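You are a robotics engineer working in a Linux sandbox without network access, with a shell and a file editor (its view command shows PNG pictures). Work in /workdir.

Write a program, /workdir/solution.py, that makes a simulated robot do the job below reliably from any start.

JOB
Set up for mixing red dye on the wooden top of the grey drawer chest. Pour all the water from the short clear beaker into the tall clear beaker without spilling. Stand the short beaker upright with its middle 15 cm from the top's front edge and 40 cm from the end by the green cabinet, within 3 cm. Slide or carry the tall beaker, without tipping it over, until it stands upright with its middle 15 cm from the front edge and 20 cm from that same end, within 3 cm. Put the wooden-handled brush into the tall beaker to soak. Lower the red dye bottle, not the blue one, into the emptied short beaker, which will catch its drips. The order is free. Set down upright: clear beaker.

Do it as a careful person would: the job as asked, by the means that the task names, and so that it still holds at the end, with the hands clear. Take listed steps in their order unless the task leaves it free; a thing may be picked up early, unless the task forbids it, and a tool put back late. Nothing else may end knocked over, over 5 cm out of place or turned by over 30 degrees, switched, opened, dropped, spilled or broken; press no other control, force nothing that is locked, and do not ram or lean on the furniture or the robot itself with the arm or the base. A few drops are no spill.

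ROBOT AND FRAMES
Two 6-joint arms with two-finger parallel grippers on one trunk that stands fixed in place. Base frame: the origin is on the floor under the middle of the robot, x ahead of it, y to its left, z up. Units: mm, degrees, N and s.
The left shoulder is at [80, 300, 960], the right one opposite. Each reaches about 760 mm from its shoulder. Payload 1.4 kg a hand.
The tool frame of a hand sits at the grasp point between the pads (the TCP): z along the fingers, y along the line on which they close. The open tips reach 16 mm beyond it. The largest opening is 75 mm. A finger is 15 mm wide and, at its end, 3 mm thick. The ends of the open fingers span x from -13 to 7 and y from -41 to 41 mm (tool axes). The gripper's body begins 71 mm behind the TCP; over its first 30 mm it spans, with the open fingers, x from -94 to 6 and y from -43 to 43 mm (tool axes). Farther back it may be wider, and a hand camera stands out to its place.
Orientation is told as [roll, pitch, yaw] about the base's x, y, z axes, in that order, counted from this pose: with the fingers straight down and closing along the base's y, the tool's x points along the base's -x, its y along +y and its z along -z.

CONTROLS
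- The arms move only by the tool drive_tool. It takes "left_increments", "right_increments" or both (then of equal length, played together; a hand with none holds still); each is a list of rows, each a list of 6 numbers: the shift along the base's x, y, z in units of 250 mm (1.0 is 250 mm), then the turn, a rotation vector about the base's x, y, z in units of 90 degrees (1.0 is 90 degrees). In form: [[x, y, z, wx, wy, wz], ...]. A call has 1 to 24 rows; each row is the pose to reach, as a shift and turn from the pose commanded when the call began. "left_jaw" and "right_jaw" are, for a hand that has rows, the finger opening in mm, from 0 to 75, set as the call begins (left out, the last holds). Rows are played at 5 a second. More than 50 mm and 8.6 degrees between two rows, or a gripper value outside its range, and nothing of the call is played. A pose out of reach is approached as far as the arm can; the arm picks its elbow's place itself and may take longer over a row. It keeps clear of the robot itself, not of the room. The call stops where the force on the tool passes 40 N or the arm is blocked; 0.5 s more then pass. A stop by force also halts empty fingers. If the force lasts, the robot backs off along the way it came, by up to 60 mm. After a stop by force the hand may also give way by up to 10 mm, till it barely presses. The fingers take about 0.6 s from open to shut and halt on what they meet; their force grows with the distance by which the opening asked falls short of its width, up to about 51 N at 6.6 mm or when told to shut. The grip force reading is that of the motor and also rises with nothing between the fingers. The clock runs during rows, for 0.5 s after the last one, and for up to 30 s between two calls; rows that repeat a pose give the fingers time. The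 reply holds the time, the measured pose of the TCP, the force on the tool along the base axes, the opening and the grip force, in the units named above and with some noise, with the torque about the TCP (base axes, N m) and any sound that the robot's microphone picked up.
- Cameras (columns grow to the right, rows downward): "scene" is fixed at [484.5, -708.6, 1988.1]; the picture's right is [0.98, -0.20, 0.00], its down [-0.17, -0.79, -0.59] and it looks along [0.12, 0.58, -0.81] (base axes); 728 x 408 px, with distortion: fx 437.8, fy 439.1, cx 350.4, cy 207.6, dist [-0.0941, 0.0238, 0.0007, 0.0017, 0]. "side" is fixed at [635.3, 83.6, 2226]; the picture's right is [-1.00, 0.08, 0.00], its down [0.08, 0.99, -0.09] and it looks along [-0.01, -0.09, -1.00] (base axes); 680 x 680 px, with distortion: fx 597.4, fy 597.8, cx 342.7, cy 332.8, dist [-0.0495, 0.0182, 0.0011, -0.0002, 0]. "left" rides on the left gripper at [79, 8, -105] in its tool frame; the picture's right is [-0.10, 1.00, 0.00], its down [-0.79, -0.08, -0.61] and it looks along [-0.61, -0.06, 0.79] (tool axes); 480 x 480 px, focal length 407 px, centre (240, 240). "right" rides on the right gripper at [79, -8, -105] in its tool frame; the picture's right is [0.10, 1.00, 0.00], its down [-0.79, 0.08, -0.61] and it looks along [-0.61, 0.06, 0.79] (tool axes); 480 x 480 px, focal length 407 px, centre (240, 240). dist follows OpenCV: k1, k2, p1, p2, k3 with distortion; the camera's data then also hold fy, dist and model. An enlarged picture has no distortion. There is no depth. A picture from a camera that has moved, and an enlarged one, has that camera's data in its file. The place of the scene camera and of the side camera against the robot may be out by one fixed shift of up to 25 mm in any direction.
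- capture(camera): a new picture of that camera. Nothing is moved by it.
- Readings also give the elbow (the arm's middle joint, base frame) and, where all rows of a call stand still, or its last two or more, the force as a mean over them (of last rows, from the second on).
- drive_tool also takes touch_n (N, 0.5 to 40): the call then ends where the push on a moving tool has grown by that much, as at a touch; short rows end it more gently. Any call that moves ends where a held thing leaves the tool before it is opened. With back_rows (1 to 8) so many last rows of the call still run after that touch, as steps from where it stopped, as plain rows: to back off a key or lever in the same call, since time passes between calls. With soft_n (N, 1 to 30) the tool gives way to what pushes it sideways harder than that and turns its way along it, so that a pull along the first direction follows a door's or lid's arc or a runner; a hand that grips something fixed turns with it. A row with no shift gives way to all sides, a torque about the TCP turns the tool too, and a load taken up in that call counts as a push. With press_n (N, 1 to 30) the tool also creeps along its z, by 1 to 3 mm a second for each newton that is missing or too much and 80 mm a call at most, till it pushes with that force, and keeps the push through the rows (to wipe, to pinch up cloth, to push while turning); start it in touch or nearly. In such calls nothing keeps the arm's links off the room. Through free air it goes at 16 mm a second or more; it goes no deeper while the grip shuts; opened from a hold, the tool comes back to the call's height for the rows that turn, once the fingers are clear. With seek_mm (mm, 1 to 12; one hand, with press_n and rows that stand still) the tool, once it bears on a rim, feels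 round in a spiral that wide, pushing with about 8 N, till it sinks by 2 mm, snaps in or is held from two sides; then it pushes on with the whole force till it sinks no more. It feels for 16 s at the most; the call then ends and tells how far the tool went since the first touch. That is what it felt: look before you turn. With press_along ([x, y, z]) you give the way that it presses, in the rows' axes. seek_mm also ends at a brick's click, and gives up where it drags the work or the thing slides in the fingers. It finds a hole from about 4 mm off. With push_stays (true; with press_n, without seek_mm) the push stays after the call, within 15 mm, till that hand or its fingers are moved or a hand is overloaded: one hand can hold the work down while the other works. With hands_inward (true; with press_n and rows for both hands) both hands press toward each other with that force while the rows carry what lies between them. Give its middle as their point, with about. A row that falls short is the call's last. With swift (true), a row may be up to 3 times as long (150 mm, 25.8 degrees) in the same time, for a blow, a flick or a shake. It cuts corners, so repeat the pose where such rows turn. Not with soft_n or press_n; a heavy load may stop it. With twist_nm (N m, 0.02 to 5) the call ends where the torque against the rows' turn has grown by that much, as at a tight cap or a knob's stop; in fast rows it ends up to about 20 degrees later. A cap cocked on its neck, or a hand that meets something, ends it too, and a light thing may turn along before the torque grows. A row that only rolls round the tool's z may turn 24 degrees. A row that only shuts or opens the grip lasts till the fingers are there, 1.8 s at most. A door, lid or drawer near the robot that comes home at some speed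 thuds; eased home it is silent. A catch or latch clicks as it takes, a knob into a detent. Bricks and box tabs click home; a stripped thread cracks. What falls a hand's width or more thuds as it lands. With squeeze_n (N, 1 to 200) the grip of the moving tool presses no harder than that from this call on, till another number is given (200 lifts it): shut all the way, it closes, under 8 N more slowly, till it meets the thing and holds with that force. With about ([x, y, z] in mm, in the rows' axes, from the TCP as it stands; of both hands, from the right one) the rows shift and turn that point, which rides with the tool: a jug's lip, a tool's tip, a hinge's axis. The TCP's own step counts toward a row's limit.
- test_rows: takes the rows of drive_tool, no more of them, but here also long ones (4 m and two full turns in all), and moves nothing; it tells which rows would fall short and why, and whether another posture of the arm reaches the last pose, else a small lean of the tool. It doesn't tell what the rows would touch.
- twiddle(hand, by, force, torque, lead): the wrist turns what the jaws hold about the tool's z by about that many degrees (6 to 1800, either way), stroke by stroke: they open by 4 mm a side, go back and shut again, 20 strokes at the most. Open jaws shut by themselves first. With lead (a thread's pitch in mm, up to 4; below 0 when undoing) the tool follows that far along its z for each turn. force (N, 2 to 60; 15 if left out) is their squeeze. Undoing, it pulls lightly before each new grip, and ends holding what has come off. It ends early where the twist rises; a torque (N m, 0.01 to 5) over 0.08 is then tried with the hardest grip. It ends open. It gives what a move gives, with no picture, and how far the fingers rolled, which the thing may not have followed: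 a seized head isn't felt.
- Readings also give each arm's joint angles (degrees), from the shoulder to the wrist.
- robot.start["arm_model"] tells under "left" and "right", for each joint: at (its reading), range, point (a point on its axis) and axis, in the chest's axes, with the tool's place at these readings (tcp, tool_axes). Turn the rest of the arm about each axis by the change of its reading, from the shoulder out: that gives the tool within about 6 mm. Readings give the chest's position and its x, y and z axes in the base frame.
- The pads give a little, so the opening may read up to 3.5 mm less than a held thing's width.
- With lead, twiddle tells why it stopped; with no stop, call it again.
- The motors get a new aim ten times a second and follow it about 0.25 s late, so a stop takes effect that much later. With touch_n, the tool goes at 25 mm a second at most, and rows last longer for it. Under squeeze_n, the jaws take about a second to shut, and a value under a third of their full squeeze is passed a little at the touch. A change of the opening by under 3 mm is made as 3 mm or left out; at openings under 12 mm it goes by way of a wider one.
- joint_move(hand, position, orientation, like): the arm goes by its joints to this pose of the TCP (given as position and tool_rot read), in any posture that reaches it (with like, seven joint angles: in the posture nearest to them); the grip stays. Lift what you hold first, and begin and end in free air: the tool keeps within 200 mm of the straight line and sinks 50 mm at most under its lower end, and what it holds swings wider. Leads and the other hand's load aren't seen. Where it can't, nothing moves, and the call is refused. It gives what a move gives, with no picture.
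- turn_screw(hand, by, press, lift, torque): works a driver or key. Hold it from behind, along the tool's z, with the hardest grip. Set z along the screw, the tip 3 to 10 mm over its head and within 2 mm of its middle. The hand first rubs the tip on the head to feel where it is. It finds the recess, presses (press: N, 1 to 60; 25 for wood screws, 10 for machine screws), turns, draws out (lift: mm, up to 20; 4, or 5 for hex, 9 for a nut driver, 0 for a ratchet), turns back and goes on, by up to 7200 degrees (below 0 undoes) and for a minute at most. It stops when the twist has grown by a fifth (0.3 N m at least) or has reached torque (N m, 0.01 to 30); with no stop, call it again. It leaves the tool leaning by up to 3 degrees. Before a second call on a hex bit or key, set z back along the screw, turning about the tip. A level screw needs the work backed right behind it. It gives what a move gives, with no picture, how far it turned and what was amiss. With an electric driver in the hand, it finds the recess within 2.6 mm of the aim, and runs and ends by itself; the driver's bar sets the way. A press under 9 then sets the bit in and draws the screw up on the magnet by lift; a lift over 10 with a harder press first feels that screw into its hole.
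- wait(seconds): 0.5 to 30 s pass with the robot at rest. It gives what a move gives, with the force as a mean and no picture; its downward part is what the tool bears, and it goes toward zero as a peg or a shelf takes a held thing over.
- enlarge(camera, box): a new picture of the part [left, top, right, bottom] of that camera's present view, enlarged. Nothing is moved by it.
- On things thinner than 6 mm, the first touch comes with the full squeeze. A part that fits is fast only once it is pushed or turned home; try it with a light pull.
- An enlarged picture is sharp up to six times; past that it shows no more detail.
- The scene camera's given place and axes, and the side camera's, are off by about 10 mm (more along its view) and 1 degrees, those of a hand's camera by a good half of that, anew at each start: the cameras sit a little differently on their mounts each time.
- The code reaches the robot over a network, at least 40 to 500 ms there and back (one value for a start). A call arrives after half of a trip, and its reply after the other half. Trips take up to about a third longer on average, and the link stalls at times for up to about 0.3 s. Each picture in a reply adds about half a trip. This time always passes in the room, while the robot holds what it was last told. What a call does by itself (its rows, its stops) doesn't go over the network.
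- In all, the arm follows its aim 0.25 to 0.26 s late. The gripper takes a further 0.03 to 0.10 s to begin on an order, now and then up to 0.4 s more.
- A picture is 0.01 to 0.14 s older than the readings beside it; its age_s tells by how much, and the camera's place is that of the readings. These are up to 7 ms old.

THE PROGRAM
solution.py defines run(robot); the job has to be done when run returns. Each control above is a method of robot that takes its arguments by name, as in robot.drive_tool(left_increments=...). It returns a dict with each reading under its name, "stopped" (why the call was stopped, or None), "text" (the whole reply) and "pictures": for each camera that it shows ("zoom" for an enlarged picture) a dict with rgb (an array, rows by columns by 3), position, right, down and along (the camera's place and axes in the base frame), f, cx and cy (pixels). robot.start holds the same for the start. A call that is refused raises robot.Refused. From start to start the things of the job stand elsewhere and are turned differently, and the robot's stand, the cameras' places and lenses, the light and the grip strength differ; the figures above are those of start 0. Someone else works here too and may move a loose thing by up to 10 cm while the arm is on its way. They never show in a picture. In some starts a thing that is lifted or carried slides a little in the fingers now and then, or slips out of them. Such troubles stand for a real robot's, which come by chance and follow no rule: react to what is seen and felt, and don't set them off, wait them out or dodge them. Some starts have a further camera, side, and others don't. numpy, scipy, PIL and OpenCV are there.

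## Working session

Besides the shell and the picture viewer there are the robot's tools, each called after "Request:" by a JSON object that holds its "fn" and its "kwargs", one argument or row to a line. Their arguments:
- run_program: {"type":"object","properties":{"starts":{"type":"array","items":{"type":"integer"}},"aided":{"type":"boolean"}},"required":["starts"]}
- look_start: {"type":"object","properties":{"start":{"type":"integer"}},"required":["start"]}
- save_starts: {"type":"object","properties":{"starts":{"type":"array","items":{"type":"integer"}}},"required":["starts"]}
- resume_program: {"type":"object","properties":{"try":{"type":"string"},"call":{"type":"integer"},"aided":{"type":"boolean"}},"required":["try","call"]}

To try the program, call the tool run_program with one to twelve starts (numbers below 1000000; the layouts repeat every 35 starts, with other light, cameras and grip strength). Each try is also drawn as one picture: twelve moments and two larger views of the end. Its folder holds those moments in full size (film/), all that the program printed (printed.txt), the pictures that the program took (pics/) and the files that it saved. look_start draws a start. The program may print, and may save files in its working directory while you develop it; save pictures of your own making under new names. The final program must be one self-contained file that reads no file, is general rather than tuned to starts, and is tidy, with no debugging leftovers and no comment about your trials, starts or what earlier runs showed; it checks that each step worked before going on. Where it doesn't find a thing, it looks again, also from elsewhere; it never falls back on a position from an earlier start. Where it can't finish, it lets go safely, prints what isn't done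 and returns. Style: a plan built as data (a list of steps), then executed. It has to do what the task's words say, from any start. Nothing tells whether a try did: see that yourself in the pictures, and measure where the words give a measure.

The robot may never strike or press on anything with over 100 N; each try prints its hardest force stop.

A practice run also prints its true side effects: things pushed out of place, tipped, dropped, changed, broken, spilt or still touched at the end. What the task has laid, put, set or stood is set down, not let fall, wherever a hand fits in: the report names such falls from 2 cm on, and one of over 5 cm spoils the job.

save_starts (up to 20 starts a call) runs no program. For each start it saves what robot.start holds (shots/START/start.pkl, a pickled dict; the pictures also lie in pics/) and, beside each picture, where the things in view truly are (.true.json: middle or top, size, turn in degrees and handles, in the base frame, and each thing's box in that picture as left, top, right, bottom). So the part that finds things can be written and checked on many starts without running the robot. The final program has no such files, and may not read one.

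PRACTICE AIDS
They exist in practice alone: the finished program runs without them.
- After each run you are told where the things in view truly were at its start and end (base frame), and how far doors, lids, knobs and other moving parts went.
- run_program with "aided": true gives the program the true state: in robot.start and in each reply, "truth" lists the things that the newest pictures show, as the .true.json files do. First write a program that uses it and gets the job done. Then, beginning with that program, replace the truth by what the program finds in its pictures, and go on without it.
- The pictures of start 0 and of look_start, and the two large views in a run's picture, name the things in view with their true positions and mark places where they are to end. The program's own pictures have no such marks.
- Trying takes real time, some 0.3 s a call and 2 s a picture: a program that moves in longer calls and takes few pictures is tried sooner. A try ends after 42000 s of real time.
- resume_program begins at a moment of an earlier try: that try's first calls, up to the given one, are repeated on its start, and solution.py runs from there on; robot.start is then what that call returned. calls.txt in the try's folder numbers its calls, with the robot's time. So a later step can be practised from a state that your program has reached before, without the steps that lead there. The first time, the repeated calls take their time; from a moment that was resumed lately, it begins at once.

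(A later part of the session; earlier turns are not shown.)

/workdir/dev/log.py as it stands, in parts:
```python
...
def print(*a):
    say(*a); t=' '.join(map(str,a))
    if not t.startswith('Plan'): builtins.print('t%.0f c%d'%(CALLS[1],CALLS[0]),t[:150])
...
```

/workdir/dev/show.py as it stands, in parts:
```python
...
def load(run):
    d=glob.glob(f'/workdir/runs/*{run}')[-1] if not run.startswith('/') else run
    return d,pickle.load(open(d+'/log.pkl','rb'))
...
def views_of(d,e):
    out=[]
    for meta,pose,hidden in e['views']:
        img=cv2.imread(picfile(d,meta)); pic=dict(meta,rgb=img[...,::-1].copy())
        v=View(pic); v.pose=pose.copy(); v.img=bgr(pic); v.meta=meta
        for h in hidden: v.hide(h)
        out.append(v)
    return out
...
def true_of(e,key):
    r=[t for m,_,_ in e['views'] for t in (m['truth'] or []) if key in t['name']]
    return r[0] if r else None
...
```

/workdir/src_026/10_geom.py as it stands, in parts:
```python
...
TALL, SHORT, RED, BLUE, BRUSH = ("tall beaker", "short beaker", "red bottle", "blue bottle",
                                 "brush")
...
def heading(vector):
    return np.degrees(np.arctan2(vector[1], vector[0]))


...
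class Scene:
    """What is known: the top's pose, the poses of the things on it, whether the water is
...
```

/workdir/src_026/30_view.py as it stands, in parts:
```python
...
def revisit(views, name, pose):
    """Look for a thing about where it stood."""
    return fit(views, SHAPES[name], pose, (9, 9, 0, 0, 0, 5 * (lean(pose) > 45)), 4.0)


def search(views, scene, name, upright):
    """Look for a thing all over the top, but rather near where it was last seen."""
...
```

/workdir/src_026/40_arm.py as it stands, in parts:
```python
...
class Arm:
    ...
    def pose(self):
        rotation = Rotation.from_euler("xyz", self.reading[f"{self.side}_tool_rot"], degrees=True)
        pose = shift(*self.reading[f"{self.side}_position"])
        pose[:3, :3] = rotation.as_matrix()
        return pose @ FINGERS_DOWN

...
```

Request:
{"fn": "run_program", "kwargs": {
  "starts": [563,565,567,569,572,577,579,581,582,585,587,589],
  "aided": true
}}

```text
start 563: the program ran to its end; ended at 602 s after 281 calls; force stops 0; side effects: none; picture: runs/027_start563/film.png
truly, at the start (base frame, mm): rinse beaker middle [625.0, -251.0, 970.0], turned 170.0 degrees; measuring beaker middle [647.0, -465.0, 995.0], turned 174.0 degrees; pattern chest top top [647.0, -222.0, 920.0], turned -85.0 degrees; cement brush middle [389.0, -278.0, 928.0], turned -119.0 degrees; dye bottle middle [660.0, 67.0, 985.0], turned 37.0 degrees; counter pattern middle [533.0, -643.0, 921.0], turned -85.0 degrees; pattern chest size thirty-five drawer middle [539.0, -231.0, 799.0], slid to 0.0 (shut 0.0, open 437.0)
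truly, at the end (base frame, mm): rinse beaker middle [474.0, -97.0, 970.0], turned -163.0 degrees; measuring beaker middle [450.0, 93.0, 995.0], turned -95.0 degrees; pattern chest top top [647.0, -222.0, 920.0], turned -85.0 degrees; cement brush middle [456.0, 110.0, 1018.0], turned 46.0 degrees; dye bottle middle [477.0, -99.0, 989.0], turned 41.0 degrees; pattern chest size thirty-five drawer middle [539.0, -231.0, 799.0], slid to 0.0 (shut 0.0, open 437.0); counter pattern middle [533.0, -643.0, 921.0], turned -85.0 degrees
truly, parts that move: pattern chest size thirty-five drawer slides from 0 (shut) to 437 (open) mm: 0 at the start, 0 to 0 on the way, 0 at the end; pattern chest size thirty-six drawer slides from 0 (shut) to 437 (open) mm: 0 at the start, 0 to 0 on the way, 0 at the end; pattern chest size thirty-seven drawer slides from 0 (shut) to 437 (open) mm: 0 at the start, 0 to 0 on the way, 0 at the end
t52 c18 Setback: the hand's camera does not see the tall beaker where it stood
t101 c29 Setback: the hand's camera does not see the tall beaker where it stood
t150 c40 Setback: the hand's camera does not see the tall beaker where it stood
t193 c48 Setback: the hand's camera does not see the tall beaker where it stood
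t602 c281 All is done.
t602 c281 END {'short': [394.0, 158.0], 'tall ': [204.0, 147.0], 'red b': [394.0, 158.0], 'blue ': [216.0, 428.0], 'brush': [204.0, 147.0]} [281, 601.5]

start 565: the program ran to its end; ended at 530 s after 304 calls; force stops 0; side effects: none; picture: runs/027_start565/film.png
truly, at the start (base frame, mm): rinse beaker middle [604.0, -28.0, 970.0], turned -155.0 degrees; measuring beaker middle [601.0, -157.0, 995.0], turned 99.0 degrees; pattern chest top top [712.0, -152.0, 920.0], turned -84.0 degrees; cement brush middle [440.0, 53.0, 928.0], turned -163.0 degrees; dye bottle middle [753.0, 241.0, 985.0], turned -147.0 degrees; counter pattern middle [591.0, -429.0, 921.0], turned -84.0 degrees; pattern chest size thirty-five drawer middle [605.0, -162.0, 799.0], slid to 0.0 (shut 0.0, open 437.0); pattern chest size thirty-six drawer middle [605.0, -162.0, 692.0], slid to 0.0 (shut 0.0, open 437.0); quarter pattern middle [687.0, -451.0, 780.0], turned -87.0 degrees; pattern chest size thirty-seven drawer middle [605.0, -162.0, 585.0], slid to 0.0 (shut 0.0, open 437.0)
truly, at the end (base frame, mm): rinse beaker middle [533.0, -43.0, 970.0], turned -141.0 degrees; measuring beaker middle [518.0, 158.0, 995.0], turned 145.0 degrees; pattern chest top top [712.0, -152.0, 920.0], turned -84.0 degrees; cement brush middle [527.0, 160.0, 1018.0], turned -163.0 degrees; dye bottle middle [536.0, -46.0, 989.0], turned 178.0 degrees; counter pattern middle [591.0, -429.0, 921.0], turned -84.0 degrees; pattern chest size thirty-five drawer middle [605.0, -162.0, 799.0], slid to 0.0 (shut 0.0, open 437.0)
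truly, parts that move: pattern chest size thirty-five drawer slides from 0 (shut) to 437 (open) mm: 0 at the start, 0 to 0 on the way, 0 at the end; pattern chest size thirty-six drawer slides from 0 (shut) to 437 (open) mm: 0 at the start, 0 to 0 on the way, 0 at the end; pattern chest size thirty-seven drawer slides from 0 (shut) to 437 (open) mm: 0 at the start, 0 to 0 on the way, 0 at the end
t52 c16 Setback: the hand's camera does not see the brush where it stood
t530 c304 All is done.
t530 c304 END {'red b': [400.0, 152.0], 'tall ': [200.0, 157.0], 'short': [400.0, 152.0], 'blue ': [51.0, 428.0], 'brush': [200.0, 157.0]} [304, 529.7]

start 567: the program ran to its end; ended at 420 s after 226 calls; force stops 0; side effects: none; picture: runs/027_start567/film.png
truly, at the start (base frame, mm): rinse beaker middle [649.0, 42.0, 970.0], turned -47.0 degrees; measuring beaker middle [677.0, -147.0, 995.0], turned 179.0 degrees; pattern chest top top [739.0, -86.0, 920.0], turned -84.0 degrees; cement brush middle [466.0, 10.0, 928.0], turned 96.0 degrees; dye bottle middle [693.0, 151.0, 985.0], turned -47.0 degrees; counter pattern middle [632.0, -454.0, 921.0], turned -84.0 degrees; pattern chest size thirty-five drawer middle [632.0, -98.0, 799.0], slid to 0.0 (shut 0.0, open 437.0); pattern chest size thirty-six drawer middle [632.0, -98.0, 692.0], slid to 0.0 (shut 0.0, open 437.0); quarter pattern middle [718.0, -385.0, 780.0], turned -87.0 degrees
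truly, at the end (base frame, mm): rinse beaker middle [557.0, 16.0, 970.0], turned -40.0 degrees; measuring beaker middle [534.0, 219.0, 995.0], turned -139.0 degrees; pattern chest top top [739.0, -86.0, 920.0], turned -84.0 degrees; cement brush middle [485.0, 13.0, 928.0], turned 115.0 degrees; dye bottle middle [556.0, 12.0, 989.0], turned -86.0 degrees; counter pattern middle [632.0, -454.0, 921.0], turned -84.0 degrees
truly, parts that move: pattern chest size thirty-five drawer slides from 0 (shut) to 437 (open) mm: 0 at the start, 0 to 0 on the way, 0 at the end; pattern chest size thirty-six drawer slides from 0 (shut) to 437 (open) mm: 0 at the start, 0 to 0 on the way, 0 at the end; pattern chest size thirty-seven drawer slides from 0 (shut) to 437 (open) mm: 0 at the start, 0 to 0 on the way, 0 at the end
t365 c200 Setback: the fingers missed the brush
t404 c218 Setback: the left hand does not get to its aim
t419 c226 Not done: put the brush into the tall beaker
t419 c226 END {'tall ': [200.0, 153.0], 'short': [403.0, 148.0], 'red b': [403.0, 148.0], 'blue ': [145.0, 434.0], 'brush': [309.0, 54.0]} [226, 419.1]

start 569: the program ran to its end; ended at 458 s after 271 calls; force stops 0; side effects: none; picture: runs/027_start569/film.png
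truly, at the start (base frame, mm): rinse beaker middle [551.0, 476.0, 970.0], turned -20.0 degrees; measuring beaker middle [754.0, 309.0, 995.0], turned -158.0 degrees; pattern chest top top [672.0, 436.0, 920.0], turned -44.0 degrees; cement brush middle [542.0, 269.0, 928.0], turned -95.0 degrees; dye bottle middle [554.0, 674.0, 985.0], turned -158.0 degrees; dye bottle middle [506.0, 748.0, 985.0], turned 136.0 degrees; pattern chest size thirty-five drawer middle [597.0, 358.0, 799.0], slid to 0.0 (shut 0.0, open 437.0)
truly, at the end (base frame, mm): rinse beaker middle [460.0, 401.0, 970.0], turned -12.0 degrees; measuring beaker middle [321.0, 541.0, 995.0], turned -87.0 degrees; pattern chest top top [672.0, 436.0, 920.0], turned -44.0 degrees; cement brush middle [318.0, 561.0, 1018.0], turned -118.0 degrees; dye bottle middle [464.0, 399.0, 989.0], turned 172.0 degrees; pattern chest size thirty-five drawer middle [597.0, 358.0, 799.0], slid to 0.0 (shut 0.0, open 437.0)
truly, parts that move: pattern chest size thirty-five drawer slides from 0 (shut) to 437 (open) mm: 0 at the start, 0 to 0 on the way, 0 at the end; pattern chest size thirty-six drawer slides from 0 (shut) to 437 (open) mm: 0 at the start, 0 to 0 on the way, 0 at the end; pattern chest size thirty-seven drawer slides from 0 (shut) to 437 (open) mm: 0 at the start, 0 to 0 on the way, 0 at the end
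t50 c17 Setback: the hand's camera does not see the brush where it stood
t458 c271 All is done.
t458 c271 END {'tall ': [207.0, 154.0], 'short': [401.0, 151.0], 'red b': [401.0, 151.0], 'blue ': [193.0, 433.0], 'brush': [207.0, 154.0]} [271, 458.1]

start 572: the program ran to its end; ended at 478 s after 245 calls; force stops 0; side effects: none; picture: runs/027_start572/film.png
truly, at the start (base frame, mm): rinse beaker middle [680.0, 199.0, 970.0], turned 21.0 degrees; measuring beaker middle [669.0, -29.0, 995.0], turned -82.0 degrees; pattern chest top top [715.0, -44.0, 920.0], turned -91.0 degrees; cement brush middle [423.0, 279.0, 928.0], turned 77.0 degrees; dye bottle middle [666.0, 418.0, 985.0], turned -86.0 degrees; counter pattern middle [565.0, -310.0, 921.0], turned -91.0 degrees; vamp pattern middle [657.0, 144.0, 780.0], turned -98.0 degrees; pattern chest size thirty-five drawer middle [608.0, -43.0, 799.0], slid to 0.0 (shut 0.0, open 437.0); pattern chest size thirty-six drawer middle [608.0, -43.0, 692.0], slid to 0.0 (shut 0.0, open 437.0)
truly, at the end (base frame, mm): rinse beaker middle [551.0, 78.0, 970.0], turned 13.0 degrees; measuring beaker middle [548.0, 281.0, 995.0], turned -11.0 degrees; pattern chest top top [715.0, -44.0, 920.0], turned -91.0 degrees; cement brush middle [556.0, 259.0, 1018.0], turned 109.0 degrees; dye bottle middle [553.0, 73.0, 989.0], turned -107.0 degrees; counter pattern middle [565.0, -310.0, 921.0], turned -91.0 degrees
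truly, parts that move: pattern chest size thirty-five drawer slides from 0 (shut) to 437 (open) mm: 0 at the start, 0 to 0 on the way, 0 at the end; pattern chest size thirty-six drawer slides from 0 (shut) to 437 (open) mm: 0 at the start, 0 to 0 on the way, 0 at the end; pattern chest size thirty-seven drawer slides from 0 (shut) to 437 (open) mm: 0 at the start, 0 to 0 on the way, 0 at the end
t477 c245 All is done.
t477 c245 END {'tall ': [201.0, 151.0], 'short': [404.0, 156.0], 'red b': [404.0, 156.0], 'blue ': [55.0, 431.0], 'brush': [201.0, 151.0]} [245, 477.2]

start 577: the program ran to its end; ended at 366 s after 210 calls; force stops 0; side effects: none; picture: runs/027_start577/film.png
truly, at the start (base frame, mm): rinse beaker middle [640.0, 214.0, 970.0], turned -144.0 degrees; measuring beaker middle [649.0, 2.0, 995.0], turned -27.0 degrees; pattern chest top top [668.0, 168.0, 920.0], turned -83.0 degrees; cement brush middle [383.0, 194.0, 928.0], turned -103.0 degrees; dye bottle middle [649.0, 360.0, 985.0], turned -24.0 degrees; counter pattern middle [571.0, -254.0, 921.0], turned -83.0 degrees
truly, at the end (base frame, mm): rinse beaker middle [492.0, 278.0, 970.0], turned -137.0 degrees; measuring beaker middle [464.0, 483.0, 995.0], turned 32.0 degrees; pattern chest top top [668.0, 168.0, 920.0], turned -83.0 degrees; cement brush middle [474.0, 505.0, 1018.0], turned 15.0 degrees; dye bottle middle [494.0, 274.0, 989.0], turned -24.0 degrees; counter pattern middle [571.0, -254.0, 921.0], turned -83.0 degrees; pattern chest size thirty-five drawer middle [561.0, 155.0, 799.0], slid to 0.0 (shut 0.0, open 437.0)
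truly, parts that move: pattern chest size thirty-five drawer slides from 0 (shut) to 437 (open) mm: 0 at the start, 0 to 0 on the way, 0 at the end; pattern chest size thirty-six drawer slides from 0 (shut) to 437 (open) mm: 0 at the start, 0 to 0 on the way, 0 at the end; pattern chest size thirty-seven drawer slides from 0 (shut) to 437 (open) mm: 0 at the start, 0 to 0 on the way, 0 at the end
t365 c210 All is done.
t365 c210 END {'tall ': [195.0, 155.0], 'short': [406.0, 157.0], 'blue ': [200.0, 432.0], 'red b': [406.0, 157.0], 'brush': [195.0, 155.0]} [210, 365.1]

start 579: the program ran to its end; ended at 478 s after 257 calls; force stops 0; side effects: none; picture: runs/027_start579/film.png
truly, at the start (base frame, mm): rinse beaker middle [509.0, -544.0, 970.0], turned 34.0 degrees; measuring beaker middle [392.0, -699.0, 995.0], turned -52.0 degrees; pattern chest top top [497.0, -658.0, 920.0], turned -132.0 degrees; cement brush middle [456.0, -322.0, 928.0], turned -132.0 degrees; dye bottle middle [695.0, -522.0, 985.0], turned -115.0 degrees; pattern chest size thirty-five drawer middle [416.0, -586.0, 799.0], slid to 0.0 (shut 0.0, open 437.0); vamp pattern middle [577.0, -479.0, 780.0], turned -139.0 degrees; pattern chest size thirty-six drawer middle [416.0, -586.0, 692.0], slid to 0.0 (shut 0.0, open 437.0)
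truly, at the end (base frame, mm): rinse beaker middle [468.0, -450.0, 970.0], turned 25.0 degrees; measuring beaker middle [599.0, -296.0, 995.0], turned -7.0 degrees; pattern chest top top [497.0, -658.0, 920.0], turned -132.0 degrees; cement brush middle [609.0, -298.0, 1018.0], turned -179.0 degrees; dye bottle middle [469.0, -455.0, 989.0], turned -95.0 degrees; pattern chest size thirty-five drawer middle [416.0, -586.0, 799.0], slid to 0.0 (shut 0.0, open 437.0)
truly, parts that move: pattern chest size thirty-five drawer slides from 0 (shut) to 437 (open) mm: 0 at the start, 0 to 0 on the way, 0 at the end; pattern chest size thirty-six drawer slides from 0 (shut) to 437 (open) mm: 0 at the start, 0 to 0 on the way, 0 at the end; pattern chest size thirty-seven drawer slides from 0 (shut) to 437 (open) mm: 0 at the start, 0 to 0 on the way, 0 at the end
t478 c257 All is done.
t478 c257 END {'short': [397.0, 159.0], 'tall ': [195.0, 152.0], 'red b': [397.0, 159.0], 'blue ': [163.0, 428.0], 'brush': [195.0, 152.0]} [257, 477.8]

start 581: the program ran to its end; ended at 330 s after 211 calls; force stops 0; side effects: none; picture: runs/027_start581/film.png
truly, at the start (base frame, mm): rinse beaker middle [592.0, -442.0, 970.0], turned -91.0 degrees; measuring beaker middle [584.0, -622.0, 995.0], turned 174.0 degrees; pattern chest top top [654.0, -621.0, 920.0], turned -93.0 degrees; cement brush middle [416.0, -249.0, 928.0], turned -101.0 degrees; dye bottle middle [709.0, -128.0, 985.0], turned -50.0 degrees; pattern chest size thirty-five drawer middle [546.0, -614.0, 799.0], slid to 0.0 (shut 0.0, open 437.0)
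truly, at the end (base frame, mm): rinse beaker middle [496.0, -485.0, 970.0], turned -99.0 degrees; measuring beaker middle [511.0, -282.0, 995.0], turned -162.0 degrees; pattern chest top top [654.0, -621.0, 920.0], turned -93.0 degrees; cement brush middle [538.0, -280.0, 1018.0], turned 11.0 degrees; dye bottle middle [501.0, -484.0, 989.0], turned -80.0 degrees
truly, parts that move: pattern chest size thirty-five drawer slides from 0 (shut) to 437 (open) mm: 0 at the start, 0 to 0 on the way, 0 at the end; findings cabinet laces drawer slides from 0 (shut) to 250 (open) mm: 0 at the start, 0 to 0 on the way, 0 at the end; findings cabinet bobbins drawer slides from 0 (shut) to 250 (open) mm: 0 at the start, 0 to 0 on the way, 0 at the end
t329 c211 All is done.
t329 c211 END {'short': [406.0, 154.0], 'tall ': [200.0, 156.0], 'red b': [406.0, 154.0], 'blue ': [32.0, 431.0], 'brush': [200.0, 156.0]} [211, 329.4]

start 582: the program ran to its end; ended at 477 s after 244 calls; force stops 0; side effects: none; picture: runs/027_start582/film.png
truly, at the start (base frame, mm): rinse beaker middle [632.0, -106.0, 970.0], turned -1.0 degrees; measuring beaker middle [603.0, -226.0, 995.0], turned -164.0 degrees; pattern chest top top [685.0, -227.0, 920.0], turned -85.0 degrees; cement brush middle [414.0, -161.0, 928.0], turned -96.0 degrees; dye bottle middle [644.0, 141.0, 985.0], turned -105.0 degrees; pattern chest size thirty-five drawer middle [577.0, -237.0, 799.0], slid to 0.0 (shut 0.0, open 437.0); pattern chest size thirty-six drawer middle [577.0, -237.0, 692.0], slid to 0.0 (shut 0.0, open 437.0); findings cabinet laces drawer middle [654.0, 688.0, 981.0], slid to 0.0 (shut 0.0, open 250.0); pattern chest size thirty-seven drawer middle [577.0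, -237.0, 585.0], slid to 0.0 (shut 0.0, open 437.0); findings cabinet elastics drawer middle [654.0, 688.0, 781.0], slid to 0.0 (shut 0.0, open 250.0)
truly, at the end (base frame, mm): rinse beaker middle [514.0, -119.0, 970.0], turned 12.0 degrees; measuring beaker middle [491.0, 79.0, 995.0], turned -125.0 degrees; pattern chest top top [685.0, -227.0, 920.0], turned -85.0 degrees; cement brush middle [497.0, 78.0, 1018.0], turned 47.0 degrees; dye bottle middle [687.0, 136.0, 982.0], turned -97.0 degrees; pattern chest size thirty-five drawer middle [577.0, -237.0, 799.0], slid to 0.0 (shut 0.0, open 437.0); counter pattern middle [571.0, -611.0, 921.0], turned -85.0 degrees
truly, parts that move: pattern chest size thirty-five drawer slides from 0 (shut) to 437 (open) mm: 0 at the start, 0 to 0 on the way, 0 at the end; pattern chest size thirty-six drawer slides from 0 (shut) to 437 (open) mm: 0 at the start, 0 to 0 on the way, 0 at the end; findings cabinet laces drawer slides from 0 (shut) to 250 (open) mm: 0 at the start, 0 to 0 on the way, 0 at the end; pattern chest size thirty-seven drawer slides from 0 (shut) to 437 (open) mm: 0 at the start, 0 to 0 on the way, 0 at the end; findings cabinet elastics drawer slides from 0 (shut) to 250 (open) mm: 0 at the start, 0 to 0 on the way, 0 at the end; findings cabinet bobbins drawer slides from 0 (shut) to 250 (open) mm: 0 at the start, 0 to 0 on the way, 0 at the end
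t311 c165 Setback: stopped in row 7 (left hand): the held thing left the tool; the commanded pose is now the measured one
t328 c173 Setback: the hand's camera does not see the red bottle where it stood
t440 c232 Setback: the hand's camera does not see the red bottle where it stood
t466 c240 Setback: the hand's camera does not see the red bottle where it stood
t476 c244 Not done: put the red bottle into the short beaker
t476 c244 END {'tall ': [203.0, 151.0], 'short': [401.0, 156.0], 'red b': [161.0, 285.0], 'blue ': [164.0, 424.0], 'brush': [203.0, 151.0]} [244, 476.5]

start 585: the program ran to its end; ended at 402 s after 246 calls; force stops 0; side effects: none; picture: runs/027_start585/film.png
truly, at the start (base frame, mm): rinse beaker middle [604.0, -61.0, 970.0], turned -14.0 degrees; measuring beaker middle [622.0, -221.0, 995.0], turned 91.0 degrees; pattern chest top top [642.0, -201.0, 920.0], turned -86.0 degrees; cement brush middle [368.0, 60.0, 928.0], turned -85.0 degrees; dye bottle middle [668.0, 199.0, 985.0], turned -81.0 degrees; counter pattern middle [513.0, -481.0, 921.0], turned -86.0 degrees; dye bottle middle [719.0, 275.0, 985.0], turned 94.0 degrees; pattern chest size thirty-five drawer middle [535.0, -209.0, 799.0], slid to 0.0 (shut 0.0, open 437.0)
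truly, at the end (base frame, mm): rinse beaker middle [464.0, -89.0, 970.0], turned -4.0 degrees; measuring beaker middle [450.0, 122.0, 995.0], turned 127.0 degrees; pattern chest top top [642.0, -201.0, 920.0], turned -86.0 degrees; cement brush middle [459.0, 111.0, 1018.0], turned 146.0 degrees; dye bottle middle [467.0, -91.0, 989.0], turned -110.0 degrees; counter pattern middle [513.0, -481.0, 921.0], turned -86.0 degrees; pattern chest size thirty-five drawer middle [535.0, -209.0, 799.0], slid to 0.0 (shut 0.0, open 437.0); pattern chest size thirty-six drawer middle [535.0, -209.0, 692.0], slid to 0.0 (shut 0.0, open 437.0); dye bottle middle [719.0, 275.0, 985.0], turned 94.0 degrees
truly, parts that move: pattern chest size thirty-five drawer slides from 0 (shut) to 437 (open) mm: 0 at the start, 0 to 0 on the way, 0 at the end; pattern chest size thirty-six drawer slides from 0 (shut) to 437 (open) mm: 0 at the start, 0 to 0 on the way, 0 at the end; pattern chest size thirty-seven drawer slides from 0 (shut) to 437 (open) mm: 0 at the start, 0 to 0 on the way, 0 at the end
t401 c246 All is done.
t401 c246 END {'tall ': [192.0, 150.0], 'short': [402.0, 152.0], 'red b': [402.0, 152.0], 'blue ': [59.0, 431.0], 'brush': [192.0, 150.0]} [246, 401.4]

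start 587: the program ran to its end; ended at 490 s after 247 calls; force stops 0; side effects: none; picture: runs/027_start587/film.png
truly, at the start (base frame, mm): rinse beaker middle [574.0, -128.0, 970.0], turned 13.0 degrees; measuring beaker middle [576.0, -306.0, 995.0], turned 91.0 degrees; pattern chest top top [681.0, -155.0, 920.0], turned -91.0 degrees; cement brush middle [388.0, -75.0, 928.0], turned -102.0 degrees; dye bottle middle [665.0, 121.0, 985.0], turned -112.0 degrees; pattern chest size thirty-five drawer middle [573.0, -154.0, 799.0], slid to 0.0 (shut 0.0, open 437.0); pattern chest size thirty-six drawer middle [573.0, -154.0, 692.0], slid to 0.0 (shut 0.0, open 437.0); counter pattern middle [529.0, -529.0, 921.0], turned -91.0 degrees; pattern chest size thirty-seven drawer middle [573.0, -154.0, 585.0], slid to 0.0 (shut 0.0, open 437.0)
truly, at the end (base frame, mm): rinse beaker middle [514.0, -22.0, 970.0], turned 13.0 degrees; measuring beaker middle [513.0, 177.0, 995.0], turned 148.0 degrees; pattern chest top top [681.0, -155.0, 920.0], turned -91.0 degrees; cement brush middle [531.0, 162.0, 1018.0], turned 154.0 degrees; dye bottle middle [518.0, -23.0, 989.0], turned -93.0 degrees; counter pattern middle [529.0, -529.0, 921.0], turned -91.0 degrees; pattern chest size thirty-five drawer middle [573.0, -154.0, 799.0], slid to 0.0 (shut 0.0, open 437.0)
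truly, parts that move: pattern chest size thirty-five drawer slides from 0 (shut) to 437 (open) mm: 0 at the start, 0 to 0 on the way, 0 at the end; pattern chest size thirty-six drawer slides from 0 (shut) to 437 (open) mm: 0 at the start, 0 to 0 on the way, 0 at the end; pattern chest size thirty-seven drawer slides from 0 (shut) to 437 (open) mm: 0 at the start, 0 to 0 on the way, 0 at the end
t489 c247 All is done.
t489 c247 END {'short': [400.0, 154.0], 'tall ': [199.0, 149.0], 'blue ': [165.0, 431.0], 'red b': [400.0, 154.0], 'brush': [199.0, 149.0]} [247, 489.0]

start 589: the program ran to its end; ended at 486 s after 254 calls; force stops 0; side effects: none; picture: runs/027_start589/film.png
truly, at the start (base frame, mm): rinse beaker middle [629.0, -130.0, 970.0], turned -91.0 degrees; measuring beaker middle [676.0, -282.0, 995.0], turned 93.0 degrees; pattern chest top top [692.0, -182.0, 920.0], turned -88.0 degrees; cement brush middle [426.0, -22.0, 928.0], turned -99.0 degrees; dye bottle middle [617.0, -16.0, 985.0], turned 86.0 degrees; pattern chest size thirty-five drawer middle [584.0, -186.0, 799.0], slid to 0.0 (shut 0.0, open 437.0); pattern chest size thirty-six drawer middle [584.0, -186.0, 692.0], slid to 0.0 (shut 0.0, open 437.0); counter pattern middle [556.0, -564.0, 921.0], turned -88.0 degrees; pattern chest size thirty-seven drawer middle [584.0, -186.0, 585.0], slid to 0.0 (shut 0.0, open 437.0)
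truly, at the end (base frame, mm): rinse beaker middle [522.0, -63.0, 970.0], turned -67.0 degrees; measuring beaker middle [511.0, 136.0, 995.0], turned 161.0 degrees; pattern chest top top [692.0, -182.0, 920.0], turned -88.0 degrees; cement brush middle [524.0, 153.0, 1018.0], turned -137.0 degrees; dye bottle middle [526.0, -61.0, 989.0], turned 47.0 degrees; pattern chest size thirty-five drawer middle [584.0, -186.0, 799.0], slid to 0.0 (shut 0.0, open 437.0); counter pattern middle [556.0, -564.0, 921.0], turned -88.0 degrees
truly, parts that move: pattern chest size thirty-five drawer slides from 0 (shut) to 437 (open) mm: 0 at the start, 0 to 0 on the way, 0 at the end; pattern chest size thirty-six drawer slides from 0 (shut) to 437 (open) mm: 0 at the start, 0 to 0 on the way, 0 at the end; pattern chest size thirty-seven drawer slides from 0 (shut) to 437 (open) mm: 0 at the start, 0 to 0 on the way, 0 at the end
t485 c254 All is done.
t485 c254 END {'short': [403.0, 152.0], 'tall ': [203.0, 147.0], 'red b': [403.0, 152.0], 'blue ': [168.0, 429.0], 'brush': [203.0, 147.0]} [254, 485.3]
```

```bash
cd /workdir; for s in 563 565 569; do echo "--- $s"; grep -v "^      \|inside" runs/027_start$s/log.txt | grep "sight\|Setback\|find_top\|fingers\|realign\|find_load" | head -22 | cut -c1-130; done
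```

```text
--- 563
    0 tie_to_fingers fingers m 0.74/2.00 [2.7, -0.6, -3.7, 0.1, -0.1, 0.4]
    1 tie_to_fingers fingers m 0.88/2.00 [0.6, -0.8, -1.5, -0.2, 0.0, 0.1]
    2 find_top top m 0.79/1.00 [52.8, -222.8, 6.5, -0.9, -0.1, 3.9]
    3 find_top top m 0.79/1.00 [-0.0, 0.4, -0.8, 0.0, 0.1, 0.0]
  realign [0. 0. 0.]
    19 sight tall beaker m 0.62/0.51 [-6.2, -6.1, -8.6, -0.5, 2.6, 0.0]
    20 sight tall beaker m 0.59/0.51 [-0.5, -9.7, -10.4, -0.7, 1.8, 0.0]
  realign [-0.6 -4.9 -0.2]
    21 sight tall beaker m 0.41/0.26 [3.2, 0.8, -6.4, -0.1, -0.5, -0.0]
    22 sight tall beaker m 0.41/0.26 [3.7, 0.7, -6.5, -0.0, -0.5, -0.0]
Setback: the hand's camera does not see the tall beaker where it stood
  realign [0.  0.  0.2]
    43 sight tall beaker m 0.60/0.49 [0.6, -3.9, -9.5, -1.5, 2.3, 0.0]
    44 sight tall beaker m 0.61/0.49 [0.8, -3.9, -9.7, -1.1, 2.1, -0.0]
  realign [ 6.  -0.4 -1.5]
    45 sight tall beaker m 0.37/0.24 [-0.9, -1.4, -4.5, -0.6, -0.5, 0.0]
    46 sight tall beaker m 0.38/0.22 [-6.5, -1.4, -3.5, -0.3, -0.3, -0.0]
Setback: the hand's camera does not see the tall beaker where it stood
  realign [0.  0.  1.5]
    67 sight tall beaker m 0.59/0.48 [2.6, 1.5, -8.7, -1.2, 1.6, 0.0]
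    68 sight tall beaker m 0.59/0.48 [3.4, 1.5, -8.8, -1.3, 1.5, -0.0]
  realign [ 5.8  4.  -0.4]
--- 565
    0 tie_to_fingers fingers m 0.76/2.00 [-3.5, -2.2, 10.3, 0.0, -0.1, 0.0]
    1 tie_to_fingers fingers m 0.90/2.00 [2.1, 1.6, -4.2, -0.5, -0.7, 0.2]
    2 find_top top m 0.84/0.77 [122.9, -154.9, 13.5, -0.1, 0.2, 6.1]
    3 find_top top m 0.84/0.77 [-0.1, -0.0, 0.0, -0.0, -0.0, 0.0]
  realign [0. 0. 0.]
    19 sight brush m 0.83/1.00 [-10.2, -1.4, 1.2, -1.2, 1.5, -0.3]
  realign [-10.   -1.2   1.7]
    20 sight brush m 0.12/0.71 [3.6, -12.2, 4.7, 0.0, -0.8, 3.9]
    21 sight brush m 0.23/0.57 [-1.4, -20.7, 3.6, 1.3, -0.7, -3.0]
Setback: the hand's camera does not see the brush where it stood
  realign [-0.  -0.  -1.7]
    43 sight brush m 0.84/1.00 [-0.1, -0.0, 1.1, -0.3, 1.0, 0.1]
  realign [0.  0.  0.8]
    44 sight brush m 0.81/0.40 [2.2, -1.6, 1.3, 0.3, -0.0, 0.3]
  realign [0.  0.  4.2]
    45 find_load brush m 0.77/0.66 [-0.6, 0.8, -2.6, 1.9, 0.1, 0.5]
  realign [ 0.7 -0.9  2.3]
    50 find_load brush m 0.77/0.54 [2.8, -2.5, 1.8, 0.7, -4.4, -0.5]
  realign [-2.4  2.3 -2.2]
  realign [-0.  -0.  -5.1]
    70 sight tall beaker m 0.75/0.53 [6.0, -3.5, -5.2, -0.1, 0.4, 0.0]
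  realign [ 7.  -3.2  0.5]
--- 569
    0 tie_to_fingers fingers m 0.91/1.90 [3.9, 8.4, -2.6, -0.2, 0.1, 0.1]
    1 tie_to_fingers fingers m 0.85/2.00 [-5.2, 1.0, 6.2, 0.2, -0.2, -0.3]
    2 find_top top m 0.80/0.77 [63.8, 418.7, 21.1, -0.1, -0.6, 47.3]
    3 find_top top m 0.80/0.77 [-0.2, -0.2, 0.1, -0.0, 0.0, 0.1]
  realign [0. 0. 0.]
    19 sight brush m 0.78/0.77 [7.0, 27.5, -2.0, -1.8, 2.7, 1.6]
  realign [ 7.7 27.6 -1.5]
    20 sight brush m 0.44/1.00 [5.0, -0.3, 0.8, 0.4, -0.1, -0.0]
    21 sight brush m 0.41/1.00 [5.0, -2.8, 0.1, 1.2, 0.2, 0.2]
Setback: the hand's camera does not see the brush where it stood
  realign [0.  0.  1.5]
    42 sight brush m 0.85/0.82 [2.5, -2.3, 0.2, -0.8, 0.2, 1.8]
  realign [ 3.  -2.3  0.4]
    43 sight brush m 0.78/0.23 [3.2, -2.0, 0.8, 0.3, 0.1, -0.7]
  realign [0.  0.  3.3]
    44 find_load brush m 0.86/0.93 [1.9, -3.3, 5.2, 0.0, 6.1, -0.8]
  realign [-2.1  3.2 -5. ]
    49 find_load brush m 0.72/0.34 [-1.2, 1.7, 0.1, 0.1, -6.8, -3.7]
  realign [ 2.2 -0.7 -2.1]
  realign [0.  0.  3.3]
    69 sight tall beaker m 0.68/0.48 [8.8, -12.0, -0.3, -2.0, -0.4, 0.0]
    70 sight tall beaker m 0.68/0.48 [9.6, -12.1, -0.3, -2.4, -0.6, -0.0]
```

```bash
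cd /workdir; grep -v "inside\|tie_tog" runs/027_start567/log.txt | awk '/== put the brush/{f=1} f' | cut -c1-150; echo; grep -v "inside\|tie_tog" runs/027_start582/log.txt | awk '/== put the red/{f=1} f' | head -60| cut -c1-150
```

```text
== put the brush into the tall beaker: left pitch 105 cost 29
      177 confirm tall  0.55/1.00 d0
      178 confirm blue  0.51/1.00 d0
      179 confirm brush 0.52/1.00 d2
    180 sight brush m 0.77/1.00 [2.2, -9.5, 3.7, 0.6, 0.3, -0.6]
  realign [ 1.5 -9.6  3. ]
== put the brush into the tall beaker: left pitch 100 cost 17
  settle left t355 c193 [447, -67, 975] err [0, 1, 0, 0, 0, 0] lead [-2, -2, 3, 0, 0, 0] w 44.3
    181 sight brush m 0.97/0.09 [9.6, 1.7, -1.1, 0.5, 0.1, 1.0]
  settle left t363 c199 [469, -70, 948] err [-4, 0, 12, 0, 0, 0] lead [2, -2, -9, -1, 2, 1] w 44.3
  set_jaw left t365 c200 [479, -72, 937] err [6, -2, 1, 0, 0, 0] lead [0, 0, 0, 0, 0, 0] w 0.0
Setback: the fingers missed the brush
  set_jaw left t368 c201 [493, -71, 948] err [20, -2, 13, -1, -4, 1] lead [0, 0, 0, 0, 0, 0] w 39.7
  settle left t371 c203 [456, -68, 974] err [-2, -1, 1, 0, 1, 0] lead [-7, -2, 23, -1, -2, -1] w 40.0
  settle left t373 c204 [444, -65, 1013] err [-2, -2, -1, 0, 1, 1] lead [-7, -2, 23, -1, -2, -1] w 40.0
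      182 locate tall  0.58/1.00 d1
      183 locate blue  0.51/1.00 d0
      184 locate short 0.34/1.00 d1
      185 search short 0.34/1.00 d1
      188 locate brush 0.49/0.81 d2
  realign [-0. -0. -3.]
      189 locate tall  0.57/1.00 d1
      190 locate blue  0.51/1.00 d0
      191 locate short 0.37/1.00 d1
      192 search short 0.37/1.00 d1
      195 locate brush 0.49/0.81 d1
Plan: put the brush into the tall beaker
== put the brush into the tall beaker: left pitch 110 cost 40
      201 confirm tall  0.56/1.00 d0
      202 confirm blue  0.51/1.00 d0
      203 confirm brush 0.47/1.00 d2
    204 sight brush m 0.79/0.98 [20.9, 5.6, 5.4, -0.1, 0.6, 14.0]
  realign [37.9  9.1  5.4]
== put the brush into the tall beaker: left pitch 110 cost 34
  settle left t396 c212 [485, -61, 975] err [0, 0, 1, 0, 0, 0] lead [-4, 0, 11, 1, -2, 0] w 44.0
    205 sight brush m 0.90/0.09 [11.5, -0.0, -5.2, 0.3, 0.5, 2.8]
Setback: the left hand does not get to its aim
  set_jaw left t406 c219 [511, -66, 949] err [-8, -2, 16, 0, 0, 0] lead [1, 1, 0, 0, -1, 1] w 43.9
  settle left t410 c222 [497, -59, 968] err [-3, 2, -1, 0, 1, 0] lead [-7, 1, 22, 0, -2, 0] w 44.0
  settle left t413 c223 [483, -56, 1008] err [-2, 2, 0, 1, 0, 1] lead [-7, 1, 22, 0, -2, 0] w 44.0
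      206 locate tall  0.57/1.00 d1
      207 locate blue  0.51/1.00 d0
      208 locate short 0.35/1.00 d0
      209 search short 0.35/1.00 d1
      212 locate brush 0.43/0.81 d2
  realign [-0.  -0.  -5.4]
      213 locate tall  0.57/1.00 d0
      214 locate blue  0.52/1.00 d0
      215 locate short 0.37/1.00 d0
      216 search short 0.37/1.00 d1
      219 locate brush 0.50/0.81 d0
Not done: put the brush into the tall beaker
END {'tall ': [200.0, 153.0], 'short': [403.0, 148.0], 'red b': [403.0, 148.0], 'blue ': [145.0, 434.0], 'brush': [309.0, 54.0]} [226, 419.1]

== put the red bottle into the short beaker: left pitch 80 cost 16
      148 confirm tall  0.71/0.53 d2
      149 confirm short 0.76/1.00 d0
      150 confirm red b 0.49/1.00 d2
      151 confirm blue  0.46/1.00 d0
      152 confirm brush 0.66/1.00 d0
    153 sight red bottle m 0.81/0.69 [-4.3, 0.7, 4.4, 0.8, -4.6, 0.0]
  realign [-8.8 -0.1  4. ]
== put the red bottle into the short beaker: left pitch 80 cost 16
  settle left t292 c152 [622, 157, 1048] err [0, -1, -1, 0, 0, 0] lead [-1, -4, -15, 1, 1, 0] w 56.2
    154 sight red bottle m 0.73/0.52 [2.5, -4.8, 8.0, 0.2, 0.1, -0.0]
  settle left t296 c155 [649, 133, 1053] err [1, -1, 0, 0, 0, 0] lead [2, -3, -11, 1, 1, 0] w 56.2
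  set_jaw left t298 c156 [650, 133, 1054] err [2, 0, 0, 0, 0, 0] lead [0, 0, 0, 0, 0, 0] w 23.9
    155 check_hold red bottle m 0.74/0.42 [-2.7, 1.3, -0.6, 0.3, 1.0, -0.0]
  hold: lean 3.6 w 23.9 tcp in thing [ -2.2   0.4 121.6] err [2, 0, 0, 0, 0, 0]
  realign [0.  0.  7.9]
  settle left t305 c162 [651, 133, 1075] err [1, 0, 4, 0, -1, 0] lead [-3, 0, 41, -1, -6, 0] w 23.9
    156 check_hold red bottle m 0.76/0.42 [-1.7, 0.6, -0.9, 0.7, 1.1, 0.3]
  hold: lean 3.4 w 23.9 tcp in thing [ -1.8   0.9 122.4] err [1, 0, 4, 0, -1, 0]
    157 find_load red bottle m 0.67/0.38 [-4.6, -5.1, 1.4, 3.9, 2.0, -1.4]
    158 find_load red bottle m 0.67/0.38 [-4.5, -3.9, 3.3, 4.0, 1.9, 0.2]
      159 confirm tall  0.81/0.42 d3
      160 confirm short 0.73/0.50 d0
      161 confirm blue  0.47/1.00 d3
      162 confirm brush 0.54/0.13 d3
  realign [ 2.5  8.3 -0. ]
  load: lean 5.7 level 12.0
   !! [165, 310.6] stopped in row 7 (left hand): the held thing left the tool; the commanded pose is now the measured one ['stopped in row 7 (left han
Setback: stopped in row 7 (left hand): the held thing left the tool; the commanded pose is now the measured one
  settle left t314 c167 [614, 120, 1199] err [1, 0, -2, 0, 0, 0] lead [-4, 3, 5, 0, 0, 0] w 0.0
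      163 locate tall  0.80/0.25 d1
      164 locate short 0.70/0.52 d2
      165 locate blue  0.42/1.00 d8
      167 locate red b 0.14/1.00 d8
      168 search red b 0.37/1.00 d72
      170 locate brush 0.68/0.85 d2
  realign [ -0.  -0. -12.]
      171 locate short 0.75/1.00 d2
      172 locate tall  0.71/1.00 d1
      173 locate blue  0.42/1.00 d2
      175 locate red b 0.36/1.00 d0
      177 locate brush 0.66/1.00 d1
Plan: put the red bottle into the short beaker; put the brush into the tall beaker
== put the red bottle into the short beaker: left pitch 75 cost 18
      183 confirm tall  0.91/0.09 d2
      184 confirm short 0.75/0.84 d0
      185 confirm red b 0.34/1.00 d1
      186 confirm blue  0.41/1.00 d0
      187 confirm brush 0.66/0.93 d0
    188 sight red bottle m 0.35/0.63 [0.1, -7.3, 1.0, -2.5, 1.9, -0.0]
    189 sight red bottle m 0.46/0.66 [13.3, -9.6, -4.2, -8.0, 2.2, -0.0]
Setback: the hand's camera does not see the red bottle where it stood
  settle left t334 c176 [582, 164, 1107] err [-1, 0, -1, 0, 0, 0] lead [-2, -1, 1, 0, 0, 0] w 55.9
      190 locate short 0.74/0.74 d1
      191 locate blue  0.41/1.00 d2
      193 locate red b 0.36/1.00 d2
      194 locate tall  0.83/0.20 d2
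      195 search tall  0.34/1.00 d526
      197 locate brush 0.68/0.85 d1
  realign [0. 0. 0.]
```

```bash
cd /workdir/dev; python3 show.py 027_start563 19 21 45 027_start569 20 027_start567 179 180 181 203 204 205 027_start582 168 189
```

```text
(no output)
```

View /workdir/v/show.png

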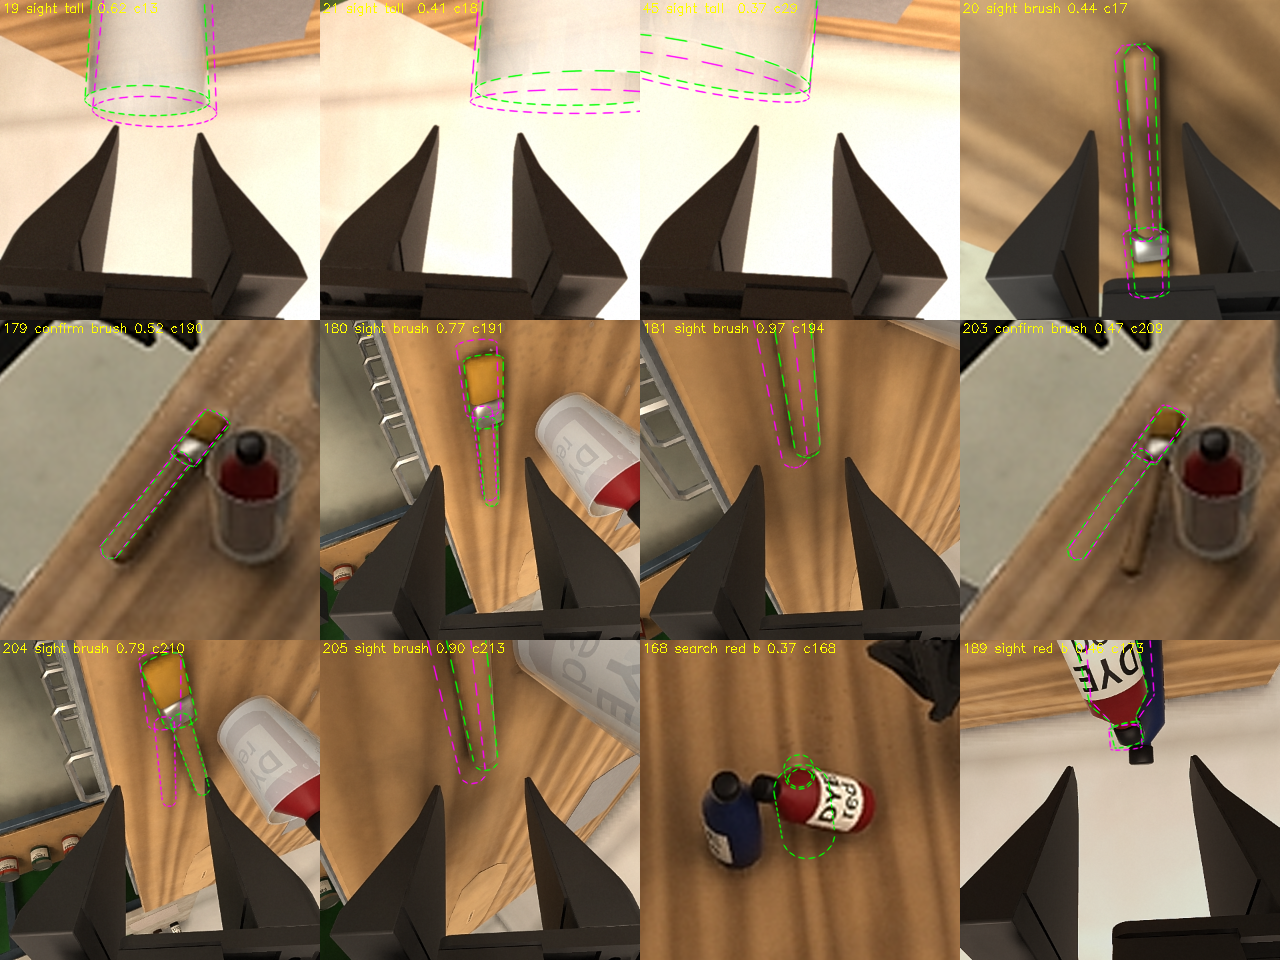

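```bash
cd /workdir/dev; export OMP_NUM_THREADS=1 OPENBLAS_NUM_THREADS=1; cat t_near.py; python3 - <<'EOF'
from show import *
d,L=load('027_start563')
for i in (19,21,45):
    v=views_of(d,L[i])[0]; im=v.img[...,::-1]
    print([im[y,x].tolist() for y,x in((60,300),(60,100),(60,420),(200,240),(120,300),(110,150))])
d,L=load('027_start567')
for i in (179,188,195,203):
    e=L[i]; V=views_of(d,e); sc=Scene(e['top'],{BRUSH:e['guess']}); t=time.time()
    s=search(V,sc,BRUSH,False); print(i,'stay %.2f'%revisit(V,BRUSH,e['guess']).match,heading(e['pose'][:,2]).round(),'search %.2f'%s.match,heading(s.pose[:,2]).round(),true_of(e,'brush')['yaw']-180,time.time()-t)
d,L=load('027_start582'); print([t for t in L[168]['views'][0][0]['truth'] if 'dye' in t['name']])
EOF
```

```text
from show import *
import collections
R=collections.defaultdict(list)
for d in sorted(glob.glob('/workdir/runs/01[89]*')+glob.glob('/workdir/runs/02[013-9]*')):
    if not os.path.exists(d+'/log.pkl'): continue
    _,L=load(d); by={}
    for i,e in enumerate(L):
        if e['who'] in('look','sight'): by.setdefault(e['views'][0][0]['call'],[]).append(e)
    for c,es in by.items():
        e=max(es,key=lambda e:e['match']-.12*(e is not es[0])); hover=es[0]['spread'][0]<6
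        k=BRUSH_GRIP if e['name']==BRUSH else HEIGHT[e['name']]
        dd=np.linalg.norm(transform(e['pose'],[(0,0,k)])-transform(e['guess'],[(0,0,k)]))
        R[e['name'],hover].append((round(float(e['match']),2),int(dd),d[-12:].replace('_start',':').strip('/')))
for k,v in sorted(R.items()):
    print(k,len(v),'low',*['%.2f/%d@%s'%x for x in sorted(v)[:7]],'\n      far',*['%.2f/%d@%s'%x for x in sorted(v,key=lambda x:-x[1])[:6]])
[[196, 170, 151], [174, 120, 73], [184, 159, 140], [254, 237, 211], [211, 191, 170], [199, 181, 161]]
[[240, 220, 198], [255, 233, 202], [255, 245, 227], [255, 254, 235], [253, 244, 225], [253, 251, 220]]
[[211, 184, 157], [249, 235, 215], [239, 170, 104], [255, 255, 225], [255, 237, 205], [248, 229, 207]]
179 stay 0.52 -86.0 search 0.52 -86.0 -84.0 0.45793914794921875
188 stay 0.51 -82.0 search 0.51 -83.0 -65.0 0.3842051029205322
195 stay 0.50 -82.0 search 0.50 -83.0 -65.0 0.369800329208374
203 stay 0.47 -83.0 search 0.47 -83.0 -65.0 0.38958215713500977
[{'name': 'dye bottle', 'centre': [687.0, 136.0, 982.0], 'size': [52.0, 51.0, 130.0], 'yaw': -97.0, 'tilt': 45, 'foot_top_z': [912.0, 1052.0]}, {'name': 'dye bottle', 'centre': [761.0, 149.0, 985.0], 'size': [52.0, 51.0, 130.0], 'yaw': 95.0, 'tilt': 0, 'foot_top_z': [920.0, 1050.0]}]
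```

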